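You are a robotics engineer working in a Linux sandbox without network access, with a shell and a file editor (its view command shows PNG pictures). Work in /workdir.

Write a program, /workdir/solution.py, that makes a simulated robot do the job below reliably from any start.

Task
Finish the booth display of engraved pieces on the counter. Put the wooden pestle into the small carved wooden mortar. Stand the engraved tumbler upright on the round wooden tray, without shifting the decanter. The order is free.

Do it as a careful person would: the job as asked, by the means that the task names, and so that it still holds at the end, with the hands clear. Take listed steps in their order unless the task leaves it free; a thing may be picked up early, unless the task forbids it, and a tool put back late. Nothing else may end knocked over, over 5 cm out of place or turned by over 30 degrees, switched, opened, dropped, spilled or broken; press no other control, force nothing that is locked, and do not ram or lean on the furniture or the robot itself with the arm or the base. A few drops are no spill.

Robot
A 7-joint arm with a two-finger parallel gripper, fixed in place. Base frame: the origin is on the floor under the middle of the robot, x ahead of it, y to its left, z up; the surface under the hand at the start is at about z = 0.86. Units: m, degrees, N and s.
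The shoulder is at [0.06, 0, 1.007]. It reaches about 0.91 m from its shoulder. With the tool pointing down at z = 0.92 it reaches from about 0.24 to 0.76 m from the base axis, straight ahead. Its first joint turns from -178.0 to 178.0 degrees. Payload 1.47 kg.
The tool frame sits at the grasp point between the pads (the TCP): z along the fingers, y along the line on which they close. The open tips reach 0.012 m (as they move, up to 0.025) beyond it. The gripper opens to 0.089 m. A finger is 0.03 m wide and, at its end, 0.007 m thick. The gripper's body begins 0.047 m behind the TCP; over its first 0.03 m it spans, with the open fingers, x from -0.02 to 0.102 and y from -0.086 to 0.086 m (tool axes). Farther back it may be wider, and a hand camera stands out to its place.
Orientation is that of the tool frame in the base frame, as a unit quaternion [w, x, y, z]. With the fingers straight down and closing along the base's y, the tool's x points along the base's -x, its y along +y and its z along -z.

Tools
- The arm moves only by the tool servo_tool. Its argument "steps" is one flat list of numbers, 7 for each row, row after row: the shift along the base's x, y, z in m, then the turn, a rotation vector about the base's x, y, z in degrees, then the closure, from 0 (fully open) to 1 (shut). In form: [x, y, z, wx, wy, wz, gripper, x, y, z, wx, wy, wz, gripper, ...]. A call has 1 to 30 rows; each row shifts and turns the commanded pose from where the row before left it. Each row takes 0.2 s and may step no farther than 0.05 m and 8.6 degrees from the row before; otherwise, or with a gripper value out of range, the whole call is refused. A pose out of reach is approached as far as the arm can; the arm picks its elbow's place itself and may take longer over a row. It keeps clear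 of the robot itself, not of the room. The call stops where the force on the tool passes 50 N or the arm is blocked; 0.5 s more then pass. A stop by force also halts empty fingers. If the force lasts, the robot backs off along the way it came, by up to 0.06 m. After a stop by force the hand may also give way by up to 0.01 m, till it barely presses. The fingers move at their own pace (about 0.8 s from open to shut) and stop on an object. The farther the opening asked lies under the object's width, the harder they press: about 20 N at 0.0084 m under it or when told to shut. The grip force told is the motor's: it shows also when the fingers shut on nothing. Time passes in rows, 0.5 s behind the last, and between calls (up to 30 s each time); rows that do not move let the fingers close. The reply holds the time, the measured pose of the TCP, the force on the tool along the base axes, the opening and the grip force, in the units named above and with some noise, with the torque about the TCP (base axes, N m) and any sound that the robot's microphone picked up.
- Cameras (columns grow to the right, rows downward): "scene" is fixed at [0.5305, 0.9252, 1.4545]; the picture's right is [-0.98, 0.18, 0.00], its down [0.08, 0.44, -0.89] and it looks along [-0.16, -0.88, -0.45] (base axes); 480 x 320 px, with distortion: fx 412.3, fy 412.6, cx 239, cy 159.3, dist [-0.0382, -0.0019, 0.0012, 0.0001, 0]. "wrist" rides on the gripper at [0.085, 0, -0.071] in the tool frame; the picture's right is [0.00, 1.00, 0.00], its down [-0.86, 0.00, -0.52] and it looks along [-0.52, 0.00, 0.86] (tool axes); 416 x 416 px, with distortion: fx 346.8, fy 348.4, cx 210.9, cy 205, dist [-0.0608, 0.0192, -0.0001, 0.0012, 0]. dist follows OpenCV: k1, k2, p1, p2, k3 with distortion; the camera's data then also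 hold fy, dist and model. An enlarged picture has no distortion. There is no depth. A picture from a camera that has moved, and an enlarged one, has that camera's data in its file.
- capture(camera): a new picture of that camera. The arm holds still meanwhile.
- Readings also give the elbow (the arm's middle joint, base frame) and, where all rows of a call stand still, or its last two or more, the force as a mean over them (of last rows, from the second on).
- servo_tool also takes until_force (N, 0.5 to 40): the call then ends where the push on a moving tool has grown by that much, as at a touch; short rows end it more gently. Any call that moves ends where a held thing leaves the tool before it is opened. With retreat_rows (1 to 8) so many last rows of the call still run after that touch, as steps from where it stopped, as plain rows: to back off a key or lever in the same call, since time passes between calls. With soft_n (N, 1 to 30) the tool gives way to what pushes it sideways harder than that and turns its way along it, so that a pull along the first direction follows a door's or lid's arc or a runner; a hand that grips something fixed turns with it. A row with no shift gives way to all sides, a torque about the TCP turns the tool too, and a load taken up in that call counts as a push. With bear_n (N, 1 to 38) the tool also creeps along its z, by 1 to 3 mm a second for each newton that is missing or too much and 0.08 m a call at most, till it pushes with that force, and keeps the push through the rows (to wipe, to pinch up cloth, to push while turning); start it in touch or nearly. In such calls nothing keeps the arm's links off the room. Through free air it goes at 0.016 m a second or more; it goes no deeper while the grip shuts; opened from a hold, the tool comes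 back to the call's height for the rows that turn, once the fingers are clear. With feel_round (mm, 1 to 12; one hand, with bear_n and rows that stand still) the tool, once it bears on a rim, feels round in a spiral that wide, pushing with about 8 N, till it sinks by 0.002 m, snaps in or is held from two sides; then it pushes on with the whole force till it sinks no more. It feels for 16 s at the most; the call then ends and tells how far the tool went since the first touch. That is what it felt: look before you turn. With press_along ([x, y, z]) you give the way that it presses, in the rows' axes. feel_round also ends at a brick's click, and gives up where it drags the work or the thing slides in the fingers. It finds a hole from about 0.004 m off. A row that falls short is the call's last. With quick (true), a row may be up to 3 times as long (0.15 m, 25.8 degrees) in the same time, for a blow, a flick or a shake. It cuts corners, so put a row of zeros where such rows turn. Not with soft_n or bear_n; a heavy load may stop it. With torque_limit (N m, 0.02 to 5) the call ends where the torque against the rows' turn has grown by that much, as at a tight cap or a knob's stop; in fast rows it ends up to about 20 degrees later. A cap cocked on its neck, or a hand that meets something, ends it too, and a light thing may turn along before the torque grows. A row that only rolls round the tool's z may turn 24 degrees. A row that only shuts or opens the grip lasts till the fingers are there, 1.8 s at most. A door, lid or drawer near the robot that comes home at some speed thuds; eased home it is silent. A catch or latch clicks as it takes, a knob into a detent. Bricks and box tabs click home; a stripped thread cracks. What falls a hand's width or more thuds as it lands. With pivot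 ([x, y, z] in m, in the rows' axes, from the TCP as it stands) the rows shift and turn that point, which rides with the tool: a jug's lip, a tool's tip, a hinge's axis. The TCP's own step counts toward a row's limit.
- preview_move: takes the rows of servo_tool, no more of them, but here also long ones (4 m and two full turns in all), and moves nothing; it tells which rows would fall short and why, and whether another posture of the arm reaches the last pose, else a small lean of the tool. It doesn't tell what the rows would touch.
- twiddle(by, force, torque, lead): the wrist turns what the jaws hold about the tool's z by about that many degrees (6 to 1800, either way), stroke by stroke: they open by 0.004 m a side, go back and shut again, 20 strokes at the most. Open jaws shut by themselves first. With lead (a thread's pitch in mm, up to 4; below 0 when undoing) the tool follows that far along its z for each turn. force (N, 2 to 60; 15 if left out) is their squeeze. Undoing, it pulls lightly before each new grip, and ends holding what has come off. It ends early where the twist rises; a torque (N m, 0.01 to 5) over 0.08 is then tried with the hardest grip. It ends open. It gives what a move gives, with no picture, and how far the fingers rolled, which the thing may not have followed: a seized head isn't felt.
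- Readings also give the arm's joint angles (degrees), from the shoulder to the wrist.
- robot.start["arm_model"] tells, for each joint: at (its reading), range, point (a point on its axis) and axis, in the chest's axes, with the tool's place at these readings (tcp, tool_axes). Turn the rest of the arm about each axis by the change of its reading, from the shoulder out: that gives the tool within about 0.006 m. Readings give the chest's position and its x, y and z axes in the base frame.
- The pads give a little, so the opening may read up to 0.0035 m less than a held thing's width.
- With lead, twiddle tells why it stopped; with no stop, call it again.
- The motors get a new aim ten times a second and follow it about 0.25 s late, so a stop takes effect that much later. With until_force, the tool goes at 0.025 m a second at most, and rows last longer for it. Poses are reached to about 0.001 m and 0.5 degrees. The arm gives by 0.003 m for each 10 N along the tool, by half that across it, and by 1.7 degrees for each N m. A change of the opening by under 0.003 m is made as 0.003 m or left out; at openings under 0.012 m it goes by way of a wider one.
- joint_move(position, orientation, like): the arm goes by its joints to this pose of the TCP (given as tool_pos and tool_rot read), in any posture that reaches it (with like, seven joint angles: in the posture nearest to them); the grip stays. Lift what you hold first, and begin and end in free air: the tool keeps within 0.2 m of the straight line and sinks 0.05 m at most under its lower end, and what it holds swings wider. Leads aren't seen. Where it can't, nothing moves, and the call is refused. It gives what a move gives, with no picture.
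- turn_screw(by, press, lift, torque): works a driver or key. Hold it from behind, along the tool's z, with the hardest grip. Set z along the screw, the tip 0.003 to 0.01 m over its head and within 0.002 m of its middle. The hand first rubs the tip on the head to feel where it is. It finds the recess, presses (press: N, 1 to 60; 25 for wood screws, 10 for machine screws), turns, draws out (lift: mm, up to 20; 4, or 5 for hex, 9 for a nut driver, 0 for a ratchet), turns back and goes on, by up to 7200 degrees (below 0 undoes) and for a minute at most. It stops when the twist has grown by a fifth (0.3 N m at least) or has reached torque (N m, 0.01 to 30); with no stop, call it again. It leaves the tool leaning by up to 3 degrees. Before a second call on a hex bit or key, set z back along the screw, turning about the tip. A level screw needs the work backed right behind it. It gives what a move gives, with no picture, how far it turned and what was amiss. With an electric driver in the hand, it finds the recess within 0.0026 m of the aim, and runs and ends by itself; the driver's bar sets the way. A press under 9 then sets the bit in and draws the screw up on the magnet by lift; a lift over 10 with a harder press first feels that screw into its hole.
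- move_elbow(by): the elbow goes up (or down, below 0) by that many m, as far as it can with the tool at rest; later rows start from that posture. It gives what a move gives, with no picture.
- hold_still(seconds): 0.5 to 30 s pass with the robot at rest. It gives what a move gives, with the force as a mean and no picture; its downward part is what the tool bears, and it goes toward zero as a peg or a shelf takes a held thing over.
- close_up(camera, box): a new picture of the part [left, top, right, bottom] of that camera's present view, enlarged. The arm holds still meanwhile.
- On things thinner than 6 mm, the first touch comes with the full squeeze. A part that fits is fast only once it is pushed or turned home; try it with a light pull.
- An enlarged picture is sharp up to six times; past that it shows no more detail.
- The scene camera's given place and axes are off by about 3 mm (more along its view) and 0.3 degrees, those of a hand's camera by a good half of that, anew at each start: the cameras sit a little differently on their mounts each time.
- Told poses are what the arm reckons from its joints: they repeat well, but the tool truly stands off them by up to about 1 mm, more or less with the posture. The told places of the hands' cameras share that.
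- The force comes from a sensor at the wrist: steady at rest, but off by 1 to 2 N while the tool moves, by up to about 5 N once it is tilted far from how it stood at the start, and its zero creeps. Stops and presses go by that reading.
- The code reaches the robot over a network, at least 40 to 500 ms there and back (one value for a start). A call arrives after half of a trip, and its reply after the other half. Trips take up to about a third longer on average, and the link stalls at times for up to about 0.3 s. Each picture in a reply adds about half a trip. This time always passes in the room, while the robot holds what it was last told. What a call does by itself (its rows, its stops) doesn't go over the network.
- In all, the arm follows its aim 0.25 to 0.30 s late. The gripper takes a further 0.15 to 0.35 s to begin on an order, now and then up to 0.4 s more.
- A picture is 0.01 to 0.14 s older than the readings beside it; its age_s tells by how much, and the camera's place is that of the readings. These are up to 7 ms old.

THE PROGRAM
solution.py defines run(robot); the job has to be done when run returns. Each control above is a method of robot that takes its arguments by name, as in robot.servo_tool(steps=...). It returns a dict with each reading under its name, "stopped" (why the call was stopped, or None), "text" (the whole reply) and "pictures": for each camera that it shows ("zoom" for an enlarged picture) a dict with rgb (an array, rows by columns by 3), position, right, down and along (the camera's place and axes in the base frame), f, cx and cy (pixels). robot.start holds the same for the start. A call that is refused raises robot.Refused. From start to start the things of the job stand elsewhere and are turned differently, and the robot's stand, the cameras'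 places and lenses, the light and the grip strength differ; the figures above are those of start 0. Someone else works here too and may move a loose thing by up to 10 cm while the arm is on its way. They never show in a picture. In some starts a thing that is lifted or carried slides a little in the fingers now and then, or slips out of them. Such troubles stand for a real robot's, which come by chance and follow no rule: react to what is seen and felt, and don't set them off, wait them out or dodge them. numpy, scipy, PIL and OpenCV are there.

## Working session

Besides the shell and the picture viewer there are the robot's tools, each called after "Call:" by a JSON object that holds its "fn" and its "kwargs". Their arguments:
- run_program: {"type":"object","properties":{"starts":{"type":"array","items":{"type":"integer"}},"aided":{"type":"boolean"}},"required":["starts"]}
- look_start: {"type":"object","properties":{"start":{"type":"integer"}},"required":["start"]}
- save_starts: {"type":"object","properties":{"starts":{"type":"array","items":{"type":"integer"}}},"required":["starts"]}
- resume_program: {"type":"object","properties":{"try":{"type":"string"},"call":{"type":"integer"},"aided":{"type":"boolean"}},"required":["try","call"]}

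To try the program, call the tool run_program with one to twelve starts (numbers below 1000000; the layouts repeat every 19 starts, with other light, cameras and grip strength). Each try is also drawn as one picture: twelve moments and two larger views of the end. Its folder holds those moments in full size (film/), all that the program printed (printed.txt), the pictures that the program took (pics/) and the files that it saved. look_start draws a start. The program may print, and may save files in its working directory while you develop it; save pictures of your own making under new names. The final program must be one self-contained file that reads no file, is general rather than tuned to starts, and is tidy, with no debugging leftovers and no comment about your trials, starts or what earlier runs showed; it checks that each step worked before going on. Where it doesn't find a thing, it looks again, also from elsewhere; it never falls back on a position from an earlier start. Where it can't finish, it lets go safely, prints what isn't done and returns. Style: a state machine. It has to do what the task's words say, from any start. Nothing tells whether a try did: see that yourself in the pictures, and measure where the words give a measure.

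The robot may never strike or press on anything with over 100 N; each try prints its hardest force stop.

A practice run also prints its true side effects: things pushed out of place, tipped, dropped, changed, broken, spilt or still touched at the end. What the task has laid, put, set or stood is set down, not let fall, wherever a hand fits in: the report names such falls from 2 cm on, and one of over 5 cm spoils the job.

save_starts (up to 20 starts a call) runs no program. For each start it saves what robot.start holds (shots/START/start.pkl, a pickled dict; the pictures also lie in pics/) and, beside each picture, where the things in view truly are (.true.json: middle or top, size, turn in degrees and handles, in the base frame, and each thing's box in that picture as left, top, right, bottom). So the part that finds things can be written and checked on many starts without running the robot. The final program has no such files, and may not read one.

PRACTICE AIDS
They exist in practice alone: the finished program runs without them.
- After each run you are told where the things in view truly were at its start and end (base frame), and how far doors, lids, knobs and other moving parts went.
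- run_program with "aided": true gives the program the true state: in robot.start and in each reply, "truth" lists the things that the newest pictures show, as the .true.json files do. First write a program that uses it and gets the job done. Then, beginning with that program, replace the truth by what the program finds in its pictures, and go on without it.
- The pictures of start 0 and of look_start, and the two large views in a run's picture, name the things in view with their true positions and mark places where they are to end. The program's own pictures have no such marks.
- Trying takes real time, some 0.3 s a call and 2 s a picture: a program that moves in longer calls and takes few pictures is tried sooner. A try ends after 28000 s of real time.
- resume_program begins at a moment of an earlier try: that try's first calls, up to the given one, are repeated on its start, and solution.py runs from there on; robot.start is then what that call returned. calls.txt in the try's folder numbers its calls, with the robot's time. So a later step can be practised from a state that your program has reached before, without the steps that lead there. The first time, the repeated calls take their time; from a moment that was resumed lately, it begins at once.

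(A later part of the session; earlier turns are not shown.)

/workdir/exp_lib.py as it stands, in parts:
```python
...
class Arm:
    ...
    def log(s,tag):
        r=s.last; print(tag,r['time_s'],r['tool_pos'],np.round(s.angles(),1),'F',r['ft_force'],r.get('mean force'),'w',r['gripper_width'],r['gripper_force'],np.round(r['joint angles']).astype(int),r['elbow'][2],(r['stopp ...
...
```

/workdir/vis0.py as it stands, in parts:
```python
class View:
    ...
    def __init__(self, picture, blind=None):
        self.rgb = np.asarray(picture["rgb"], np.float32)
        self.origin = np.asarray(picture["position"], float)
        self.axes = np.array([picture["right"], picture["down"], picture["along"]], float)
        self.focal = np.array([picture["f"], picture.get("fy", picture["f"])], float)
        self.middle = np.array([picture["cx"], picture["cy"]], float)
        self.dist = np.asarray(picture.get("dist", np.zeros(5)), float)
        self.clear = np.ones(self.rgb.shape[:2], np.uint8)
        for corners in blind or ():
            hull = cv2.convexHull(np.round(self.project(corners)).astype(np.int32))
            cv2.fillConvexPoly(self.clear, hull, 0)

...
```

View /workdir/v/a.png

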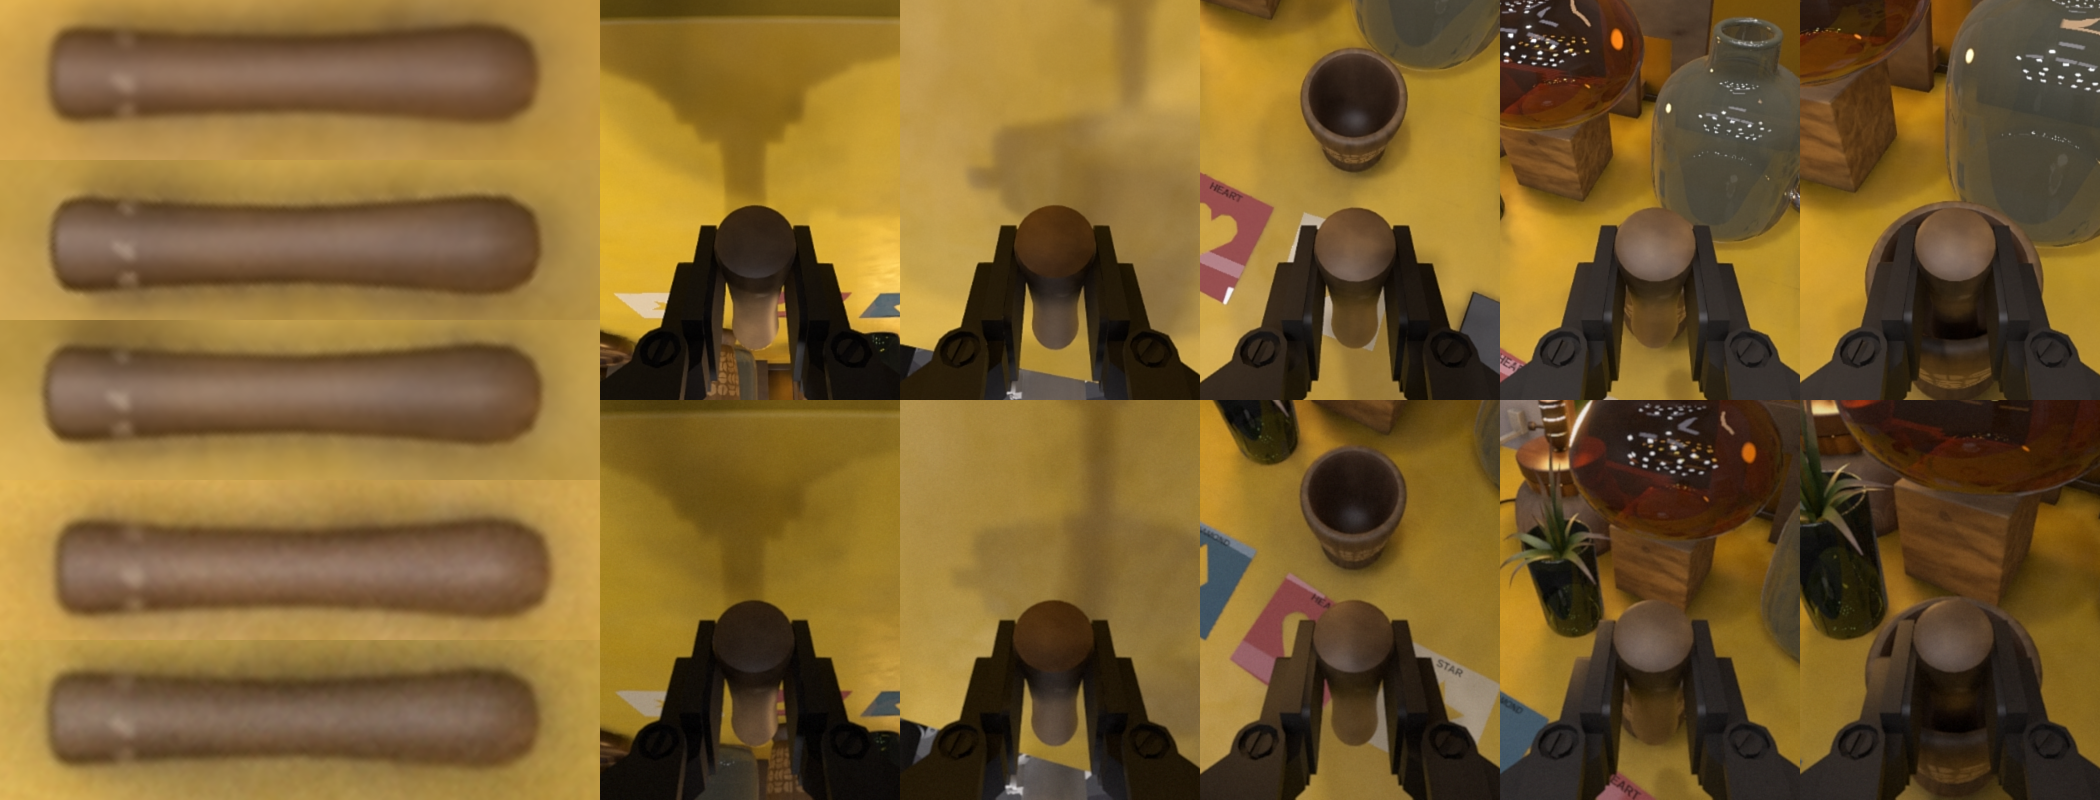

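```bash
cd /workdir; mkdir -p src; cat > src/1_head.py <<'E'
"""Finish the booth display: the tumbler onto the tray, the pestle into the mortar.

Everything is found with the wrist camera, by fitting the things' shapes to its pictures.
A state machine orders the steps; each state checks its result and names the next one.
Units: m, degrees, N. The tool's attitude is a yaw (the way the camera stands out) and a
tilt (0 with the fingers down, 90 with the fingers level and the camera on top).
"""
from collections import Counter, namedtuple

import cv2
import numpy as np
from scipy.spatial.transform import Rotation

UP = np.array([0.0, 0.0, 1.0])
SHOULDER = np.array([0.06, 0.0, 0.0])
COUNTER_Z = 0.86
FULL_OPENING = 0.089

TUMBLER_RADIUS, TUMBLER_HEIGHT, TUMBLER_LIP = 0.037, 0.098, 0.0358
TRAY_RADIUS, TRAY_FLOOR_RADIUS = 0.164, 0.132
TRAY_FLOOR_Z, TRAY_RIM_Z = COUNTER_Z + 0.012, COUNTER_Z + 0.022
MORTAR_RADIUS, MORTAR_MOUTH = 0.039, 0.0315
MORTAR_FLOOR_Z, MORTAR_RIM_Z = COUNTER_Z + 0.031, COUNTER_Z + 0.104
PESTLE_RADIUS, PESTLE_HALF = 0.012, 0.061
# The pestle's radius along its shaft, from the handle to the head.
PESTLE_SHAFT = np.array([(-0.050, 0.0117), (-0.040, 0.0116), (-0.030, 0.0109), (-0.020, 0.0102),
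                         (-0.010, 0.0099), (0.000, 0.0097), (0.010, 0.0101), (0.020, 0.0107),
                         (0.030, 0.0113), (0.038, 0.0118), (0.046, 0.0120)])
# Its two ends as rounded discs: place along the axis, radius of the flat, radius of the rounding.
PESTLE_ENDS = ((-0.0562, 0.0066, 0.0048), (0.0515, 0.0025, 0.0095))

Pestle = namedtuple("Pestle", "centre head")
Circle = namedtuple("Circle", "centre radius support")


# ---------------------------------------------------------------- geometry

def wrap(angle):
    return (angle + 180.0) % 360.0 - 180.0


def level(angle):
    """The level unit vector (or vectors) at a bearing."""
    angle = np.radians(angle)
    return np.stack([np.cos(angle), np.sin(angle), np.zeros_like(angle)], -1)


def bearing(vector):
    return float(np.degrees(np.arctan2(vector[1], vector[0])))


def azimuth(point):
    return bearing(point - SHOULDER)


def gap(a, b):
    """The level distance between two points."""
    return float(np.hypot(a[0] - b[0], a[1] - b[1]))


def at_height(point, z):
    return np.array([point[0], point[1], z])


def around_shoulder(distance, angle, z):
    return at_height(SHOULDER + distance * level(angle), z)


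def normed(vectors):
    return vectors / np.maximum(np.linalg.norm(vectors, axis=-1, keepdims=True), 1e-9)


def gap_to_segment(points, a, b):
    along, offset = (b - a)[:2], (points - a)[..., :2]
    share = np.clip(offset @ along / max(along @ along, 1e-9), 0, 1)
    return np.linalg.norm(offset - share[..., None] * along, axis=-1)


def attitude(yaw, tilt):
    """The tool's axes, as columns."""
    cos, sin = np.cos(np.radians(tilt)), np.sin(np.radians(tilt))
    x, z = cos * level(yaw) + sin * UP, sin * level(yaw) - cos * UP
    return np.column_stack([x, np.cross(z, x), z])


E
cat > src/2_vision.py <<'E'
# ---------------------------------------------------------------- pictures

class View:
    """One picture with its camera model; `blind` holds the corners of bodies that block it."""

    def __init__(self, picture, blind=()):
        self.rgb = cv2.GaussianBlur(np.asarray(picture["rgb"], np.float32), (0, 0), 0.6)
        self.eye = np.asarray(picture["position"], float)
        self.axes = np.array([picture["right"], picture["down"], picture["along"]], float)
        self.focal = np.array([picture["f"], picture.get("fy", picture["f"])], float)
        self.middle = np.array([picture["cx"], picture["cy"]], float)
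        self.dist = np.asarray(picture.get("dist", np.zeros(5)), float)
        self.clear = np.ones(self.rgb.shape[:2], np.uint8)
        for corners in blind:
            hull = cv2.convexHull(np.round(self.project(corners)).astype(np.int32))
            cv2.fillConvexPoly(self.clear, hull, 0)
        red, green, blue = np.moveaxis(self.rgb, -1, 0)
        # Brightness and yellowness are told relative to the counter's own.
        counter = (green - blue > 0.33 * red) & (green > 0.68 * red) & (red > 0.6 * np.percentile(red, 95))
        if counter.mean() < 0.02:
            counter = red >= np.percentile(red, 95)
        self.bright = (red + green + 10) / np.median((red + green + 10)[counter])
        self.shade = np.log(self.bright)
        self.yellow = (green - blue) / max(float(np.median((green - blue)[counter])), 30.0)
        self.wood = ((self.yellow < 0.5) & (self.bright < 0.85) & (green > 0.55 * red)
                     & (green < 0.9 * red) & (blue < 0.94 * green)).astype(np.float32)

    def project(self, points):
        local = (points - self.eye) @ self.axes.T
        depth = np.maximum(local[..., 2], 1e-3)
        x, y = (np.clip(local[..., i] / depth, -1.5, 1.5) for i in (0, 1))
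        k1, k2, p1, p2, k3 = self.dist
        r2 = x * x + y * y
        gain = 1 + r2 * (k1 + r2 * (k2 + r2 * k3))
        u = x * gain + 2 * p1 * x * y + p2 * (r2 + 2 * x * x)
        v = y * gain + 2 * p2 * x * y + p1 * (r2 + 2 * y * y)
        return np.stack([u, v], -1) * self.focal + self.middle

    def sample(self, image, points):
        """An image's values at a 2-D array of points in space, and which of these are in sight."""
        pixels = self.project(points).astype(np.float32)
        values = cv2.remap(image, pixels, None, cv2.INTER_LINEAR, borderMode=cv2.BORDER_REPLICATE)
        return values, cv2.remap(self.clear, pixels, None, cv2.INTER_NEAREST) > 0

    def aim(self, z):
        """Where the middle of the picture lies at a height."""
        return self.eye + self.axes[2] * (z - self.eye[2]) / min(self.axes[2, 2], -0.3)


class TopView:
    """A picture redrawn as a square map of a level plane; rows run along x, columns along y."""

    def __init__(self, view, middle, half, cell):
        steps = np.arange(-half, half + cell / 2, cell)
        x, y = np.meshgrid(steps, steps, indexing="ij")
        self.view, self.cell = view, cell
        self.points = middle + np.stack([x, y, np.zeros_like(x)], -1)
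        self.seen = self.draw(view.shade, with_sight=True)[1].astype(np.float32)

    def draw(self, image, with_sight=False):
        drawn = self.view.sample(image, self.points)
        return drawn if with_sight else drawn[0]

    def ring(self, image, radius, count=32):
        """For each cell, the map's values on a circle round it."""
        shifts = level(np.arange(count) * 360.0 / count) * radius / self.cell
        return np.stack([cv2.warpAffine(image, np.array([[1, 0, -dy], [0, 1, -dx]]), image.shape[::-1])
                         for dx, dy, _ in shifts])

    def ring_score(self, contrast, radius, share):
        """For each cell, the contrast that this share of the circle round it shows at least."""
        contrast = np.where(self.ring(self.seen, radius, len(contrast)) > 0.99, contrast, 0)
        rank = int((1 - share) * len(contrast))
        return np.partition(contrast, rank, axis=0)[rank]

    def disc_mean(self, image, radius):
        size = 2 * int(radius / self.cell) + 1
        disc = cv2.getStructuringElement(cv2.MORPH_ELLIPSE, (size, size)).astype(np.float32)
        return cv2.filter2D(image * self.seen, -1, disc / disc.sum(), borderType=cv2.BORDER_CONSTANT)

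    def best(self, score):
        cell = np.unravel_index(np.argmax(score), score.shape)
        return self.points[cell], float(score[cell])


def fit_circle(view, image, guess, radius, slack, stencil, least):
    """Fit a level circle near a guess to where the image answers a stencil of (radial offset, weight).

    Its support is the share of the part in sight that answers by `least` or more.
    """
    rays, step = level(np.arange(0, 360, 4.0)), slack / 24
    radii = radius + np.arange(-48, 49) * step
    answer, seen = 0, True
    for offset, weight in stencil:
        values, sight = view.sample(image, guess + rays[:, None] * (radii + offset)[:, None])
        answer, seen = answer + weight * values, seen & sight
    answer = np.where(seen, answer, 0)
    shifts = np.arange(-24, 25, 2)
    trials = np.stack(np.meshgrid(shifts, shifts, np.arange(-12, 13, 2)), -1).reshape(-1, 3)
    terms, rows = rays + UP, np.arange(len(rays))
    columns = np.clip(np.round(48 + trials @ terms.T).astype(int), 0, 96)
    fit = trials[np.argmax(np.sqrt(np.maximum(answer, 0))[rows, columns].sum(1))].astype(float)
    for _ in range(2):
        window = np.clip(np.round(48 + terms @ fit).astype(int)[:, None] + np.arange(-3, 4), 0, 96)
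        peaks = window[rows, np.argmax(answer[rows[:, None], window], 1)]
        good = answer[rows, peaks] > least
        if good.sum() < 20:
            return Circle(guess, radius, 0.0)
        fit = np.linalg.lstsq(terms[good], peaks[good] - 48.0, rcond=None)[0]
    centre = guess + at_height(fit, 0) * step
    found = guess + rays[good] * radii[peaks[good], None]
    return Circle(centre, float(np.linalg.norm(found - centre, axis=1).mean()),
                  good.sum() / max(seen[rows, peaks].sum(), 40))


def fit_lip(view, guess, slack=0.008):
    """The middle of the tumbler's lip, a thin dark circle near a guess; its size gives the height."""
    stencil = ((-0.0022, 0.5), (0.0, -1.0), (0.0022, 0.5))
    lip = fit_circle(view, view.shade, guess, TUMBLER_LIP, slack, stencil, 0.06)
    if lip.support < 0.65:
        return None
    return view.eye + (lip.centre - view.eye) * TUMBLER_LIP / lip.radius


def find_tumbler(view):
    """The middle of the lip of a clear tumbler that stands on the counter."""
    z = COUNTER_Z + TUMBLER_HEIGHT
    top = TopView(view, view.aim(z), min(0.33, 0.9 * (view.eye[2] - z)), 0.0015)
    shade = top.draw(view.shade)
    lines = cv2.dilate(cv2.morphologyEx(shade, cv2.MORPH_BLACKHAT, np.ones((5, 5), np.uint8)),
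                       np.ones((2, 2), np.uint8))
    plain = np.median(top.ring(lines, TUMBLER_LIP + 0.009, 16), 0)
    score = top.ring_score(top.ring(lines, TUMBLER_LIP), TUMBLER_LIP, 0.7) - plain
    see_through = top.disc_mean(top.draw(view.bright), 0.026) > 0.55
    guess, score = top.best(score * see_through)
    if DBG is not None: DBG.append(round(score,2))
    return fit_lip(view, guess) if score > 0.05 else None


def fit_mortar(view, guess):
    """The middle of the mortar's mouth near a guess: a dark disc in a lighter rim."""
    mouth = fit_circle(view, view.shade, guess, MORTAR_MOUTH, 0.008, ((-0.0025, -1.0), (0.0025, 1.0)), 0.1)
    if DBG is not None: DBG.append((round(mouth.support,2),round(mouth.radius*1000,1)))
    return mouth.centre if mouth.support > 0.65 and abs(mouth.radius - MORTAR_MOUTH) < 0.003 else None


def find_mortar(view):
    top = TopView(view, view.aim(MORTAR_RIM_Z), min(0.33, view.eye[2] - MORTAR_RIM_Z), 0.002)
    shade = top.draw(view.shade)
    rim = MORTAR_MOUTH + 0.0035
    score = top.ring_score(top.ring(shade, rim) - top.ring(shade, MORTAR_MOUTH - 0.004), rim, 0.7)
    wooden = top.ring(top.draw(view.wood), rim, 16).mean(0) > 0.5
    hollow = top.disc_mean(top.draw(view.bright), 0.027) < 0.45
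    guess, score = top.best(score * wooden * hollow)
    if DBG is not None: DBG.append(round(score,2))
    return fit_mortar(view, guess) if score > 0.12 else None


def mortar_is_filled(view, mouth):
    """Whether light wood shows in the mortar's dark mouth."""
    rays = level(np.arange(0, 360, 5.0))[:, None]
    rim = np.median(view.sample(view.bright, mouth + rays * (MORTAR_MOUTH + 0.0035))[0])
    radii = (MORTAR_MOUTH - 0.004) * np.sqrt(np.linspace(0.02, 1, 20))
    inside = view.sample(view.bright, mouth + rays * radii[:, None])[0]
    if DBG is not None: DBG.append(round((inside > 0.75 * rim).mean(),2))
    return (inside > 0.75 * rim).mean() > 0.07


def find_tray(view):
    """The middle of the tray's floor: a wide wooden disc with the counter round it."""
    z = (COUNTER_Z + TRAY_RIM_Z) / 2
    top = TopView(view, view.aim(z), 0.48, 0.004)
    yellow = top.draw(view.yellow)
    contrast = top.ring(yellow, TRAY_RADIUS + 0.012) - top.ring(yellow, TRAY_RADIUS - 0.008)
    wooden = top.disc_mean(top.draw(view.wood), TRAY_RADIUS) > 0.55
    guess, score = top.best(top.ring_score(contrast, TRAY_RADIUS + 0.012, 0.5) * wooden)
    if DBG is not None: DBG.append(round(score,2))
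    if score < 0.2:
        return None
    edge = fit_circle(view, view.yellow, guess, TRAY_RADIUS, 0.02, ((-0.004, -1.0), (0.004, 1.0)), 0.12)
    if DBG is not None: DBG.append((round(edge.support,2),round(edge.radius*1000,1)))
    if edge.support < 0.5 or abs(edge.radius - TRAY_RADIUS) > 0.008:
        return None
    return at_height(edge.centre, TRAY_FLOOR_Z)


def find_free_spot(view, tray):
    """The place on the tray, near its middle, with room for the tumbler and the hand behind it.

    Bare wood has edges only along its grain; edges across the grain belong to what stands on it.
    """
    top = TopView(view, tray, TRAY_FLOOR_RADIUS, 0.0015)
    from_middle = np.linalg.norm(top.points - tray, axis=-1)
    floor = from_middle < TRAY_FLOOR_RADIUS - 0.006
    slopes = np.stack(np.gradient(cv2.GaussianBlur(top.draw(view.shade), (0, 0), 1.0)), -1)
    ways = level(np.arange(0, 180, 2.0))[:, :2]
    grain = ways[np.argmin(np.abs(slopes[floor] @ ways.T).mean(0))]
    across = cv2.GaussianBlur(np.abs(slopes @ grain), (0, 0), 2.0)
    limit = max(0.025, 3.5 * np.median(across[floor]))
    taken = top.points[floor & ((across > limit) | (top.seen == 0))][::3]
    if DBG is not None: DBG.append((round(limit,3),len(taken))); IMG.append(np.dstack([across/limit*128*floor,(across>limit)*255*floor,top.draw(view.bright)*255]))
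    if len(taken) < 20:
        return None
    outward, best, spot = level(azimuth(tray)), 0.0, None
    for point in top.points[::3, ::3][from_middle[::3, ::3] < 0.07]:
        room = gap_to_segment(taken, point, point - 0.2 * outward).min() - TUMBLER_RADIUS
        merit = min(room, 0.055) - 0.3 * gap(point, tray)
        if room > 0.03 and merit > best:
            best, spot = merit, point
    return spot


def pestle_outline(eye, centres, heads):
    """Points on the outline of pestles seen from `eye`, with outward normals.

    For each pestle: 11 points round the handle's end, 11 round the head, then both flanks.
    """
    centres, heads = centres[:, None], heads[:, None]
    side = normed(np.cross(heads, centres - eye))
    turn = np.radians(np.linspace(10, 170, 11))[:, None]
    points, normals = [], []
    for place, flat, rounding in PESTLE_ENDS:
        end = centres + place * heads
        onward = np.sign(place) * normed(np.cross(end - eye, side))
        normal = np.cos(turn) * side + np.sin(turn) * onward
        radial = normed(normal - (normal * heads).sum(-1, keepdims=True) * heads)
        points.append(end + flat * radial + rounding * normal)
        normals.append(normal)
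    for normal in (side, -side):
        points.append(centres + PESTLE_SHAFT[:, :1] * heads + PESTLE_SHAFT[:, 1:] * normal)
        normals.append(np.repeat(normal, len(PESTLE_SHAFT), 1))
    return np.concatenate(points, 1), np.concatenate(normals, 1)


def across_outline(view, image, centres, heads, pixels):
    """An image's values just outside and just inside those outlines, and which are in sight."""
    points, normals = pestle_outline(view.eye, centres, heads)
    reach = normals * np.linalg.norm(points - view.eye, axis=-1, keepdims=True) * pixels / view.focal[0]
    outside, seen = view.sample(image, points + reach)
    return outside, view.sample(image, points - reach)[0], seen


def offsets(*spans):
    """All combinations of values from -span to span, for spans given as (span, count)."""
    axes = [np.linspace(-span, span, count) for span, count in spans]
    return np.stack(np.meshgrid(*axes), -1).reshape(-1, len(axes))


def fit_pestle(view, guess):
    """Fit the outline of a lying pestle near a guess; gives the pestle and the outline's contrast."""
    centre, yaw = guess.centre, bearing(guess.head)
    for span, turn, pixels in ((0.008, 8.0, 3.0), (0.003, 3.0, 2.0), (0.001, 1.0, 1.2)):
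        trials = offsets((span, 9), (span, 9), (turn, 9))
        centres, yaws = centre + trials * (1, 1, 0), yaw + trials[:, 2]
        outside, inside, seen = across_outline(view, view.yellow, centres, level(yaws), pixels)
        scores = (np.abs(outside - inside) * seen).mean(1)
        best = np.argmax(scores)
        centre, yaw = centres[best], yaws[best]
    return Pestle(centre, level(yaw)), float(scores[best])


def handle_marks(view, pestle):
    """How strongly the light engraving shows where this pestle should have its handle."""
    along, aside = np.arange(-0.053, -0.028, 0.0005), np.linspace(-0.009, 0.009, 19)
    points = (pestle.centre + along[None, :, None] * pestle.head
              + aside[:, None, None] * np.cross(UP, pestle.head)
              + np.sqrt(PESTLE_RADIUS ** 2 - aside ** 2)[:, None, None] * UP)
    shade = cv2.blur(view.sample(view.shade, points)[0], (3, 3))
    return float((shade[:, 12:-12] - np.maximum(shade[:, :-24], shade[:, 24:])).max())


def find_pestle(view):
    """A pestle that lies on the counter: a wooden bar of its size, the head at the plain, round end."""
    z = COUNTER_Z + PESTLE_RADIUS
    top = TopView(view, view.aim(z), min(0.4, 1.2 * (view.eye[2] - z)), 0.003)
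    wood = top.draw(view.wood) * top.seen
    steps = np.arange(-28, 29) * top.cell
    grid = np.stack([*np.meshgrid(steps, steps, indexing="ij"), np.zeros((57, 57))], -1)
    found = []
    for yaw in range(0, 180, 6):
        along, aside = np.abs(grid @ level(yaw)), np.abs(grid @ level(yaw + 90))
        body = (along < PESTLE_HALF - 0.004) & (aside < 0.008)
        flanks = (along < PESTLE_HALF) & (np.abs(aside - 0.021) < 0.005)
        ends = (np.abs(along - PESTLE_HALF - 0.014) < 0.006) & (aside < 0.008)
        kernel = body / body.sum() - flanks / flanks.sum() - 0.6 * ends / ends.sum()
        centre, score = top.best(cv2.filter2D(wood, -1, kernel, borderType=cv2.BORDER_CONSTANT))
        found.append((score, yaw, centre))
    score, yaw, centre = max(found, key=lambda entry: entry[0])
    if DBG is not None: DBG.append(round(score,2))
    if score < 0.6:
        return None
    fits = [fit_pestle(view, Pestle(centre, level(way))) for way in (yaw, yaw + 180)]
    if DBG is not None: DBG.append([(round(c,3),round(handle_marks(view,p),2)) for p,c in fits])
    pestle, contrast = max(fits, key=lambda fit: 3 * np.log(fit[1] + 1e-3) + handle_marks(view, fit[0]))
    whole = across_outline(view, view.shade, pestle.centre[None], pestle.head[None], 1)[2].mean() > 0.95
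    return pestle if whole and contrast > 0.12 else None


def fit_held_pestle(view, position, axes, known):
    """The pestle between the pads, in tool axes, from the outlines of its two ends; None if unclear.

    `known` is how it lay there last. It can only have slid or turned in the plane of the pads.
    """
    def rate(trials, pixels):
        angles = np.radians(trials[:, 2])
        heads = np.stack([-np.cos(angles), np.zeros_like(angles), np.sin(angles)], -1)
        centres = trials[:, [0, 0, 1]] * (1, 0, 1) + PESTLE_HALF * heads
        outside, inside, _ = across_outline(view, view.rgb, position + centres @ axes.T, heads @ axes.T, pixels)
        contrast = np.minimum(np.linalg.norm(np.log((outside + 8) / (inside + 8)), axis=-1), 0.6)
        scores = np.sqrt(contrast[:, 1:10].mean(1) * contrast[:, 11:22].mean(1))
        best = np.argmax(scores)
        return trials[best], Pestle(centres[best], heads[best]), float(scores[best])

    def refine(pose):
        pose = rate(pose + offsets((0.002, 7), (0.002, 7), (2.0, 7)), 3.0)[0]
        return rate(pose + offsets((0.0008, 5), (0.0008, 5), (0.8, 5)), 2.0)[1:]

    end = known.centre - PESTLE_HALF * known.head
    last = np.array([end[0], end[2], np.degrees(np.arctan2(known.head[2], -known.head[0]))])
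    pestle, score = refine(last)
    wide = last + (-0.008, 0.002, 15.0) + offsets((0.018, 19), (0.012, 13), (30.0, 41))
    other, other_score = refine(rate(wide, 5.0)[0])
    if DBG is not None: DBG.append((round(score,2),round(other_score,2),(other.centre*1000).round()[[0,2]].tolist()))
    if other_score > 1.3 * score:
        pestle, score = other, other_score
    return pestle if score > 0.2 else None


E
cat > ev.py <<'E'
import pickle,glob,sys,time
DBG=[];IMG=[]
exec(open('src/1_head.py').read()); exec(open('src/2_vision.py').read())
np.set_printoptions(precision=1,suppress=True,linewidth=200,legacy='1.25')
def fingers(p,R,w):
    tip=0.027-0.013*(w/0.089)**2; out=[]
    for s in (-1,1):
        for z0,z1,t in ((-0.04,tip,0.009),(-0.04,tip-0.010,0.018),(-0.045,tip-0.04,0.05)):
            out.append(p+np.array([(x,s*y,z) for x in(-.016,.016) for y in(w/2-.001,w/2+t) for z in(z0,z1)])@R.T)
    return out
def logs(pat):
    for d in sorted(glob.glob(pat)):
        try: L=pickle.load(open(d+'/log.pkl','rb'))
        except: continue
        for i,l in enumerate(L): yield d[5:],i,l,View(l['pic'],fingers(l['p'],l['R'],l['w']))
def tr(l,n):
    K=l['known'].get(n); return None if K is None else np.array(K.get('top') or K['centre'])
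def insight(V,P,m):
    return V.sample(V.shade,(P+level(np.arange(0,360,30.))*m)[None])[1].mean()
if __name__=='__main__':
    what=sys.argv[1]; pat=sys.argv[2] if len(sys.argv)>2 else 'runs/00[67]*'
    st={}; t0=time.time()
    for d,i,l,V in logs(pat):
        DBG.clear(); tag=l['tag']
        if what=='tum':
            if tag not in('survey','far','tray','tum_hi','tum_lo','pes_far','mortar'): continue
            T=tr(l,'engraved tumbler'); r=find_tumbler(V); dz=0.049; m=0.037
        if what=='mor':
            if tag not in('survey','far','tray','mortar','mortar_held','pes_done','tum_hi','tum_done'): continue
            T=tr(l,'wooden mortar'); r=find_mortar(V); dz=0.052; m=0.037
            if r is not None: f=mortar_is_filled(V,r); tag+='_F' if f else ''
        if what=='tray':
            if tag not in('survey','far','tray','mortar'): continue
            T=tr(l,'wooden tray'); r=find_tray(V); dz=0; m=0.16
            if tag=='tray': s=find_free_spot(V,r); print(d,DBG[-1],None if s is None else ((s-T)*1000,round(gap(s,tr(l,'glass decanter'))*1000)))
        if what=='pes':
            if tag not in('survey','far','tray','mortar','pes_far','pes_hi','pes_lo','tum_hi'): continue
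            T=tr(l,'wooden pestle'); r=find_pestle(V); dz=0; m=0.06
            if r is not None:
                a=wrap(bearing(r.head)-l['known']['wooden pestle']['yaw']-90); r=r.centre+[0,0,a/1000]
        vis=0 if T is None else insight(V,T+dz*UP,m)
        S=st.setdefault(tag,dict(n=0,miss=0,err=[],sc=[],neg=[]))
        if r is None:
            if vis>0.95: S['miss']+=1; print('miss',d,i,tag,DBG)
            elif vis<0.3: S['neg'].append(DBG[0])
        else:
            e=(r-T-dz*UP)*1000 if T is not None else np.ones(3)*999
            if np.hypot(*e[:2])>8 or abs(e[2])>10: print('BAD',d,i,tag,e,DBG)
            else: S['err'].append([np.hypot(*e[:2]),e[2]]); S['sc'].append(DBG[0]); S['last']=S.get('last',[])+[DBG[-1]]
    for t,S in st.items():
        E=np.array(S['err']).reshape(-1,2)
        print(t,'found',len(E),'miss',S['miss'],*(('err mean/max',E.mean(0),abs(E).max(0),'minscore',min(S['sc'])) if len(E) else ()),'maxneg',max(S['neg'],default=None), S.get('last',[])[:int(sys.argv[3]) if len(sys.argv)>3 else 0])
    print(time.time()-t0)
    if IMG: cv2.imwrite('v/a.png',np.hstack(IMG).clip(0,255).astype(np.uint8))
E
python3 ev.py tum; python3 ev.py mor 'runs/00[67]*' 20; python3 ev.py tray 'runs/00[67]*' 3; python3 ev.py pes 'runs/00[67]*' 5
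```

```text
BAD 006_start16 0 survey [ -7.6  -2.5 -14.5] [0.24]
BAD 007_start0 6 far [ 653.1 -262.6    8.3] [0.13]
BAD 007_start10 6 far [ 616.3 -300.8    3.7] [0.12]
BAD 007_start12 6 far [ 658.  -232.9   -3.3] [0.23]
BAD 007_start2 6 far [639.2 -43.4   1.5] [0.16]
BAD 007_start4 7 tray [269.  254.4   8.9] [0.08]
BAD 007_start5 6 far [ 642.  -230.5  -35.7] [0.07]
BAD 007_start6 7 tray [349.  282.9  25.3] [0.08]
BAD 007_start9 5 far [405.6 252.9  -5. ] [0.09]
BAD 007_start9 7 tray [391.1 245.1  24.3] [0.1]
survey found 18 miss 0 err mean/max [2.4 1.5] [6.8 4.1] minscore 0.15 maxneg 0.03 []
far found 0 miss 0 maxneg 0.08 []
tray found 0 miss 0 maxneg 0.09 []
tum_hi found 10 miss 0 err mean/max [1.8 0. ] [4.7 3.8] minscore 0.3 maxneg None []
tum_lo found 13 miss 0 err mean/max [ 1.9 -0.1] [6.3 4.1] minscore 0.14 maxneg None []
mortar found 0 miss 0 maxneg 0.04 []
pes_far found 0 miss 0 maxneg 0.02 []
49.93015766143799
BAD 006_start7 27 mortar_held_F [ -1.  143.1  -0. ] [0.2, (0.88, 29.1), 0.3]
BAD 007_start1 5 far_F [ 448.7 -106.9   -0. ] [0.18, (0.81, 29.9), 0.37]
BAD 007_start11 28 mortar_held_F [-103.5  207.4   -0. ] [0.13, (0.73, 29.6), 0.26]
BAD 007_start4 6 far [ 493.6 -333.8   -0. ] [0.12, (0.97, 31.1), 0.03]
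BAD 007_start5 5 far_F [ 54.6 265.8  -0. ] [0.15, (0.86, 29.4), 0.33]
BAD 007_start6 5 far_F [390.1 -75.9  -0. ] [0.14, (0.86, 29.1), 0.74]
BAD 007_start8 7 tray_F [ 595.8 -134.5   -0. ] [0.28, (0.96, 28.5), 0.11]
BAD 007_start9 5 far_F [451.7 -88.2  -0. ] [0.14, (0.79, 30.0), 0.46]
survey found 0 miss 0 maxneg 0.07 []
far found 14 miss 0 err mean/max [ 2.4 -0. ] [5. 0.] minscore 0.57 maxneg 0.27 [0.0, 0.0, 0.0, 0.0, 0.0, 0.0, 0.0, 0.0, 0.0, 0.0, 0.0, 0.0, 0.0, 0.0]
tray found 0 miss 0 maxneg 0.26 []
tum_hi found 0 miss 0 maxneg 0.06 []
tum_done found 0 miss 0 maxneg 0.11 []
mortar found 10 miss 0 err mean/max [ 2.6 -0. ] [4. 0.] minscore 0.56 maxneg None [0.0, 0.0, 0.0, 0.0, 0.0, 0.0, 0.0, 0.0, 0.0, 0.0]
mortar_held found 10 miss 0 err mean/max [ 2.3 -0. ] [4. 0.] minscore 0.69 maxneg None [0.0, 0.0, 0.0, 0.01, 0.0, 0.0, 0.0, 0.0, 0.0, 0.0]
pes_done_F found 20 miss 0 err mean/max [ 2.5 -0. ] [4.5 0. ] minscore 0.46 maxneg None [0.38, 0.28, 0.21, 0.23, 0.32, 0.35, 0.29, 0.3, 0.41, 0.34, 0.38, 0.28, 0.32, 0.36, 0.38, 0.35, 0.36, 0.35, 0.36, 0.33]
mortar_held_F found 0 miss 0 maxneg None []
far_F found 0 miss 0 maxneg None []
tray_F found 0 miss 0 maxneg None []
34.085952043533325
006_start16 (0.025, 641) (array([-41. , -32.3,   1. ]), 135)
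006_start7 (0.025, 695) (array([-52.5,   8.4,   1. ]), 136)
007_start1 (0.025, 700) (array([-39.1, -32.2,   1. ]), 134)
007_start11 (0.025, 679) (array([-43.1, -20.1,   1. ]), 129)
007_start13 (0.025, 683) (array([-50. , -22.1,   1. ]), 136)
007_start2 (0.025, 701) (array([-52.2,   2.9,   1. ]), 135)
BAD 007_start4 5 far [2.3 7.9 0. ] [0.68, (0.97, 167.0)]
007_start4 (0.025, 749) (array([-44.1, -21.1,   1. ]), 131)
007_start6 (0.025, 770) (array([-43.6, -25.5,   1. ]), 133)
007_start8 (0.025, 717) (array([-38.2, -29. ,   1. ]), 131)
007_start9 (0.025, 808) (array([-43.9, -22.6,   1. ]), 132)
survey found 0 miss 0 maxneg 0.0 []
far found 14 miss 0 err mean/max [3.3 0.3] [6.1 1. ] minscore 0.52 maxneg 0.0 [(0.98, 165.4), (0.93, 166.4), (0.98, 165.9)]
tray found 10 miss 0 err mean/max [4.2 1. ] [7.8 1. ] minscore 0.69 maxneg None [(0.025, 641), (0.025, 695), (0.025, 700)]
mortar found 0 miss 0 maxneg 0.0 []
14.32982063293457
BAD 006_start16 4 far [ 987.  -286.6   91. ] [0.75, [(0.158, 0.18), (0.158, 0.06)]]
BAD 006_start16 5 far [ 994.2 -646.4 -138. ] [0.64, [(0.118, -0.03), (0.143, -0.09)]]
BAD 006_start7 18 mortar [ 464.9  208.8 -138. ] [0.74, [(0.144, 0.08), (0.143, 0.13)]]
BAD 007_start0 1 survey [ 375.7 -239.3   28.2] [0.65, [(0.121, 0.16), (0.118, 0.04)]]
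BAD 007_start0 6 far [786.8 -46.5 -10. ] [0.74, [(0.144, 0.03), (0.139, 0.02)]]
BAD 007_start1 4 far [ 180.   448.4 -138.5] [0.76, [(0.167, 0.04), (0.163, 0.49)]]
BAD 007_start1 5 far [560.1 301.5  33. ] [0.67, [(0.208, 0.09), (0.204, 0.03)]]
BAD 007_start1 8 tum_hi [432.5  72.7  35.5] [0.76, [(0.125, 0.15), (0.125, 0.01)]]
BAD 007_start10 6 far [785.4 -54.2 -12. ] [0.81, [(0.143, 0.04), (0.121, 0.04)]]
BAD 007_start11 5 far [967.1  44.4  96.3] [0.67, [(0.152, 0.03), (0.147, 0.08)]]
miss 007_start11 21 pes_hi [1.0, [(0.246, 0.31), (0.238, 0.03)]]
BAD 007_start12 0 survey [ 194.8 -553.   -92.5] [0.73, [(0.141, 0.01), (0.145, 0.02)]]
BAD 007_start12 5 far [ 436.7  184.9 -167. ] [0.7, [(0.133, 0.13), (0.135, 0.65)]]
BAD 007_start12 6 far [786.2 -15.8  -6. ] [0.86, [(0.135, 0.04), (0.133, 0.02)]]
BAD 007_start13 7 tray [727.4  50.2  39.5] [0.65, [(0.231, 0.05), (0.227, 0.06)]]
BAD 007_start2 6 far [784.1 -80.5 -18. ] [0.8, [(0.152, -0.01), (0.166, 0.02)]]
BAD 007_start2 7 tray [ 716.5 -713.4  -87.8] [0.68, [(0.193, 0.07), (0.22, 0.13)]]
BAD 007_start2 21 mortar [472.4 131.  -80.3] [0.69, [(0.133, 0.04), (0.142, 0.03)]]
BAD 007_start4 7 tray [ 529.6  395.1 -153. ] [0.82, [(0.149, 0.04), (0.151, 0.06)]]
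BAD 007_start5 6 far [789.1 -48.4 -12. ] [0.74, [(0.137, 0.01), (0.132, 0.0)]]
BAD 007_start6 4 far [ 180.   455.6 -139.8] [0.76, [(0.182, 0.16), (0.185, 0.59)]]
BAD 007_start6 5 far [558.3 303.6  33. ] [0.65, [(0.217, 0.07), (0.212, 0.02)]]
BAD 007_start6 7 tray [531.5 402.1  30. ] [0.62, [(0.137, 0.06), (0.134, 0.05)]]
BAD 007_start8 1 survey [463.7 -86.7  93. ] [0.8, [(0.132, 0.05), (0.124, 0.01)]]
BAD 007_start8 5 far [559.3 303.7  33. ] [0.65, [(0.197, 0.04), (0.195, 0.05)]]
miss 007_start8 8 tum_hi [0.96, [(0.241, 0.17), (0.25, 0.04)]]
miss 007_start8 23 pes_hi [1.0, [(0.242, 0.29), (0.228, 0.03)]]
BAD 007_start9 4 far [590.1 286.9 -11. ] [0.78, [(0.208, 0.65), (0.201, 0.02)]]
BAD 007_start9 5 far [558.2 303.5  33. ] [0.68, [(0.21, 0.03), (0.205, 0.01)]]
BAD 007_start9 6 far [ 999.7 -642.6 -143. ] [0.61, [(0.156, -0.01), (0.169, -0.07)]]
survey found 16 miss 0 err mean/max [ 1.9 -0. ] [5.2 0.5] minscore 0.99 maxneg 0.8 [[(0.241, 0.17), (0.241, 0.03)], [(0.255, 0.3), (0.245, 0.03)], [(0.213, 0.23), (0.211, 0.03)], [(0.244, 0.19), (0.239, 0.02)], [(0.225, 0.25), (0.222, 0.06)]]
far found 0 miss 0 maxneg 0.91 []
tray found 0 miss 0 maxneg 0.7 []
tum_hi found 2 miss 1 err mean/max [1.9 0.2] [3.  0.2] minscore 0.98 maxneg 0.69 [[(0.244, 0.18), (0.238, 0.03)], [(0.347, 0.21), (0.34, 0.03)]]
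mortar found 0 miss 0 maxneg 0.76 []
pes_far found 10 miss 0 err mean/max [ 2.  -0.1] [4.7 0.2] minscore 0.99 maxneg None [[(0.219, 0.24), (0.213, 0.03)], [(0.228, 0.29), (0.222, 0.02)], [(0.237, 0.25), (0.227, 0.02)], [(0.231, 0.26), (0.227, 0.04)], [(0.21, 0.22), (0.204, 0.03)]]
pes_hi found 8 miss 2 err mean/max [ 1.4 -0.1] [2.4 0.2] minscore 1.0 maxneg None [[(0.259, 0.3), (0.247, 0.02)], [(0.245, 0.34), (0.234, 0.02)], [(0.253, 0.31), (0.248, 0.03)], [(0.256, 0.29), (0.247, 0.04)], [(0.285, 0.31), (0.277, 0.03)]]
pes_lo found 10 miss 0 err mean/max [2.9 0. ] [5.9 0.2] minscore 0.76 maxneg None [[(0.291, 0.27), (0.277, 0.02)], [(0.25, 0.25), (0.243, 0.02)], [(0.267, 0.26), (0.253, 0.02)], [(0.304, 0.26), (0.291, 0.02)], [(0.274, 0.19), (0.263, 0.05)]]
45.8694224357605
```

```bash
cd /workdir; cat > cal.py <<'E'
from ev import *
import ev
cur=None
for d,i,l,V in logs('runs/00[67]*'):
    tag=l['tag']
    if tag not in('tum_hi','tum_lo','tum_at','tum_held','tum_set','tum_done','pes_hi','mortar_held'): continue
    if d!=cur: print('\n',d[4:],end=' '); cur=d
    if tag.startswith('tum'):
        T=tr(l,'engraved tumbler')+0.049*UP; r=fit_lip(V,T)
    elif tag=='pes_hi':
        T=tr(l,'wooden pestle'); r=find_pestle(V); r=r and r.centre
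    else:
        T=tr(l,'wooden mortar')+0.052*UP; r=fit_mortar(V,T)
    if r is None: print(tag[4:7],'-',end='|'); continue
    e=(r-T)*1000; y=l['R'][:,1]; print(tag[4:7],'%.0f %.1f %.0f'%(e@np.cross(UP,y),e@y,e[2]),end='|')
print()
ims=[]
for d,i,l,V in logs('runs/007_start[1689]'):
    if l['tag'] in('tum_hi','pes_hi'):
        im=l['pic']['rgb'].copy(); c,_=cv2.findContours(1-V.clear,cv2.RETR_LIST,cv2.CHAIN_APPROX_NONE); cv2.drawContours(im,c,-1,(255,0,0),1); ims.append(im[220:])
cv2.imwrite('v/a.png',np.vstack([np.hstack(ims[::2]),np.hstack(ims[1::2])])[:,:,::-1])
E
python3 cal.py
```

```text
 start16 hi -1 -1.1 -1|lo -1 -1.0 -2|at -0 -0.6 -7|hel -|hel -|hel -|hel -|set -|don -1 0.9 -2|don -1 0.5 -4|hi -0 -0.6 0|ar_ -4 -0.4 0|ar_ -|
 start7 hi 1 -0.8 -4|lo 2 -0.5 -4|at 2 -0.7 -5|hel -|hel -|hel -|hel -|set -|don 1 -1.4 -4|don 1 -1.0 -5|hi -1 -0.8 0|ar_ -2 -1.5 0|ar_ -|
 start1 hi -1 1.2 3|lo -1 1.1 2|at -1 1.2 0|hel -|hel -|hel -|hel -|set -|don -0 1.3 2|don -3 1.4 3|hi 0 0.7 0|ar_ -2 1.5 0|ar_ -|
 start11 hi 2 -1.2 2|lo 2 -0.6 2|at 3 -0.4 -1|hel -|hel -|hel 5 1.9 -10|hel -|set -|don 2 0.5 2|don -1 0.6 3|hi -|ar_ 1 -0.4 0|ar_ -|
 start13 hi 0 -0.7 -1|lo 0 -0.3 -2|at 1 0.0 -3|hel -|hel -|hel -|hel -|set -|don -1 1.2 -1|don -2 0.5 -3|hi 1 0.2 0|ar_ -3 -0.2 0|ar_ -|
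 start2 hi -1 0.6 -2|lo -2 5.9 -3|lo 1 1.0 -2|lo 0 0.9 -2|at 1 0.9 -4|hel -|hel -|hel -|hel -|set -|don 1 0.6 -2|don -0 -0.4 -3|hi -1 -0.9 0|ar_ -3 -0.2 0|ar_ -|
 start4 hi 4 -2.7 -1|lo 3 -2.5 -1|at 3 -2.5 -3|hel -|hel -|hel -|hel -|set -|don 3 -2.6 -2|don 2 -2.3 -2|hi 2 -0.6 0|ar_ 1 -3.3 0|ar_ -|
 start6 hi 1 -0.4 3|lo 0 -0.7 2|at 0 -0.9 1|hel -|hel -|hel -|hel -|set -|don -0 -0.3 2|don -2 -0.7 2|hi 2 0.6 0|ar_ -1 -0.6 0|ar_ -|
 start8 hi 2 -0.6 2|lo -6 2.9 2|lo 2 0.1 1|lo 2 -0.1 1|at 2 0.0 0|hel -|hel 2 -1.1 1|hel -|hel -|set -|don -|don -|hi -|ar_ 1 -1.3 0|ar_ -|
 start9 hi 1 -1.1 -1|lo 1 -0.7 -1|at 1 -0.7 -3|hel -|hel -|hel -|hel -|set -|don 2 -1.9 -2|don 1 -2.3 -2|hi 0 -1.4 0|ar_ -1 -1.4 0|ar_ -|
```

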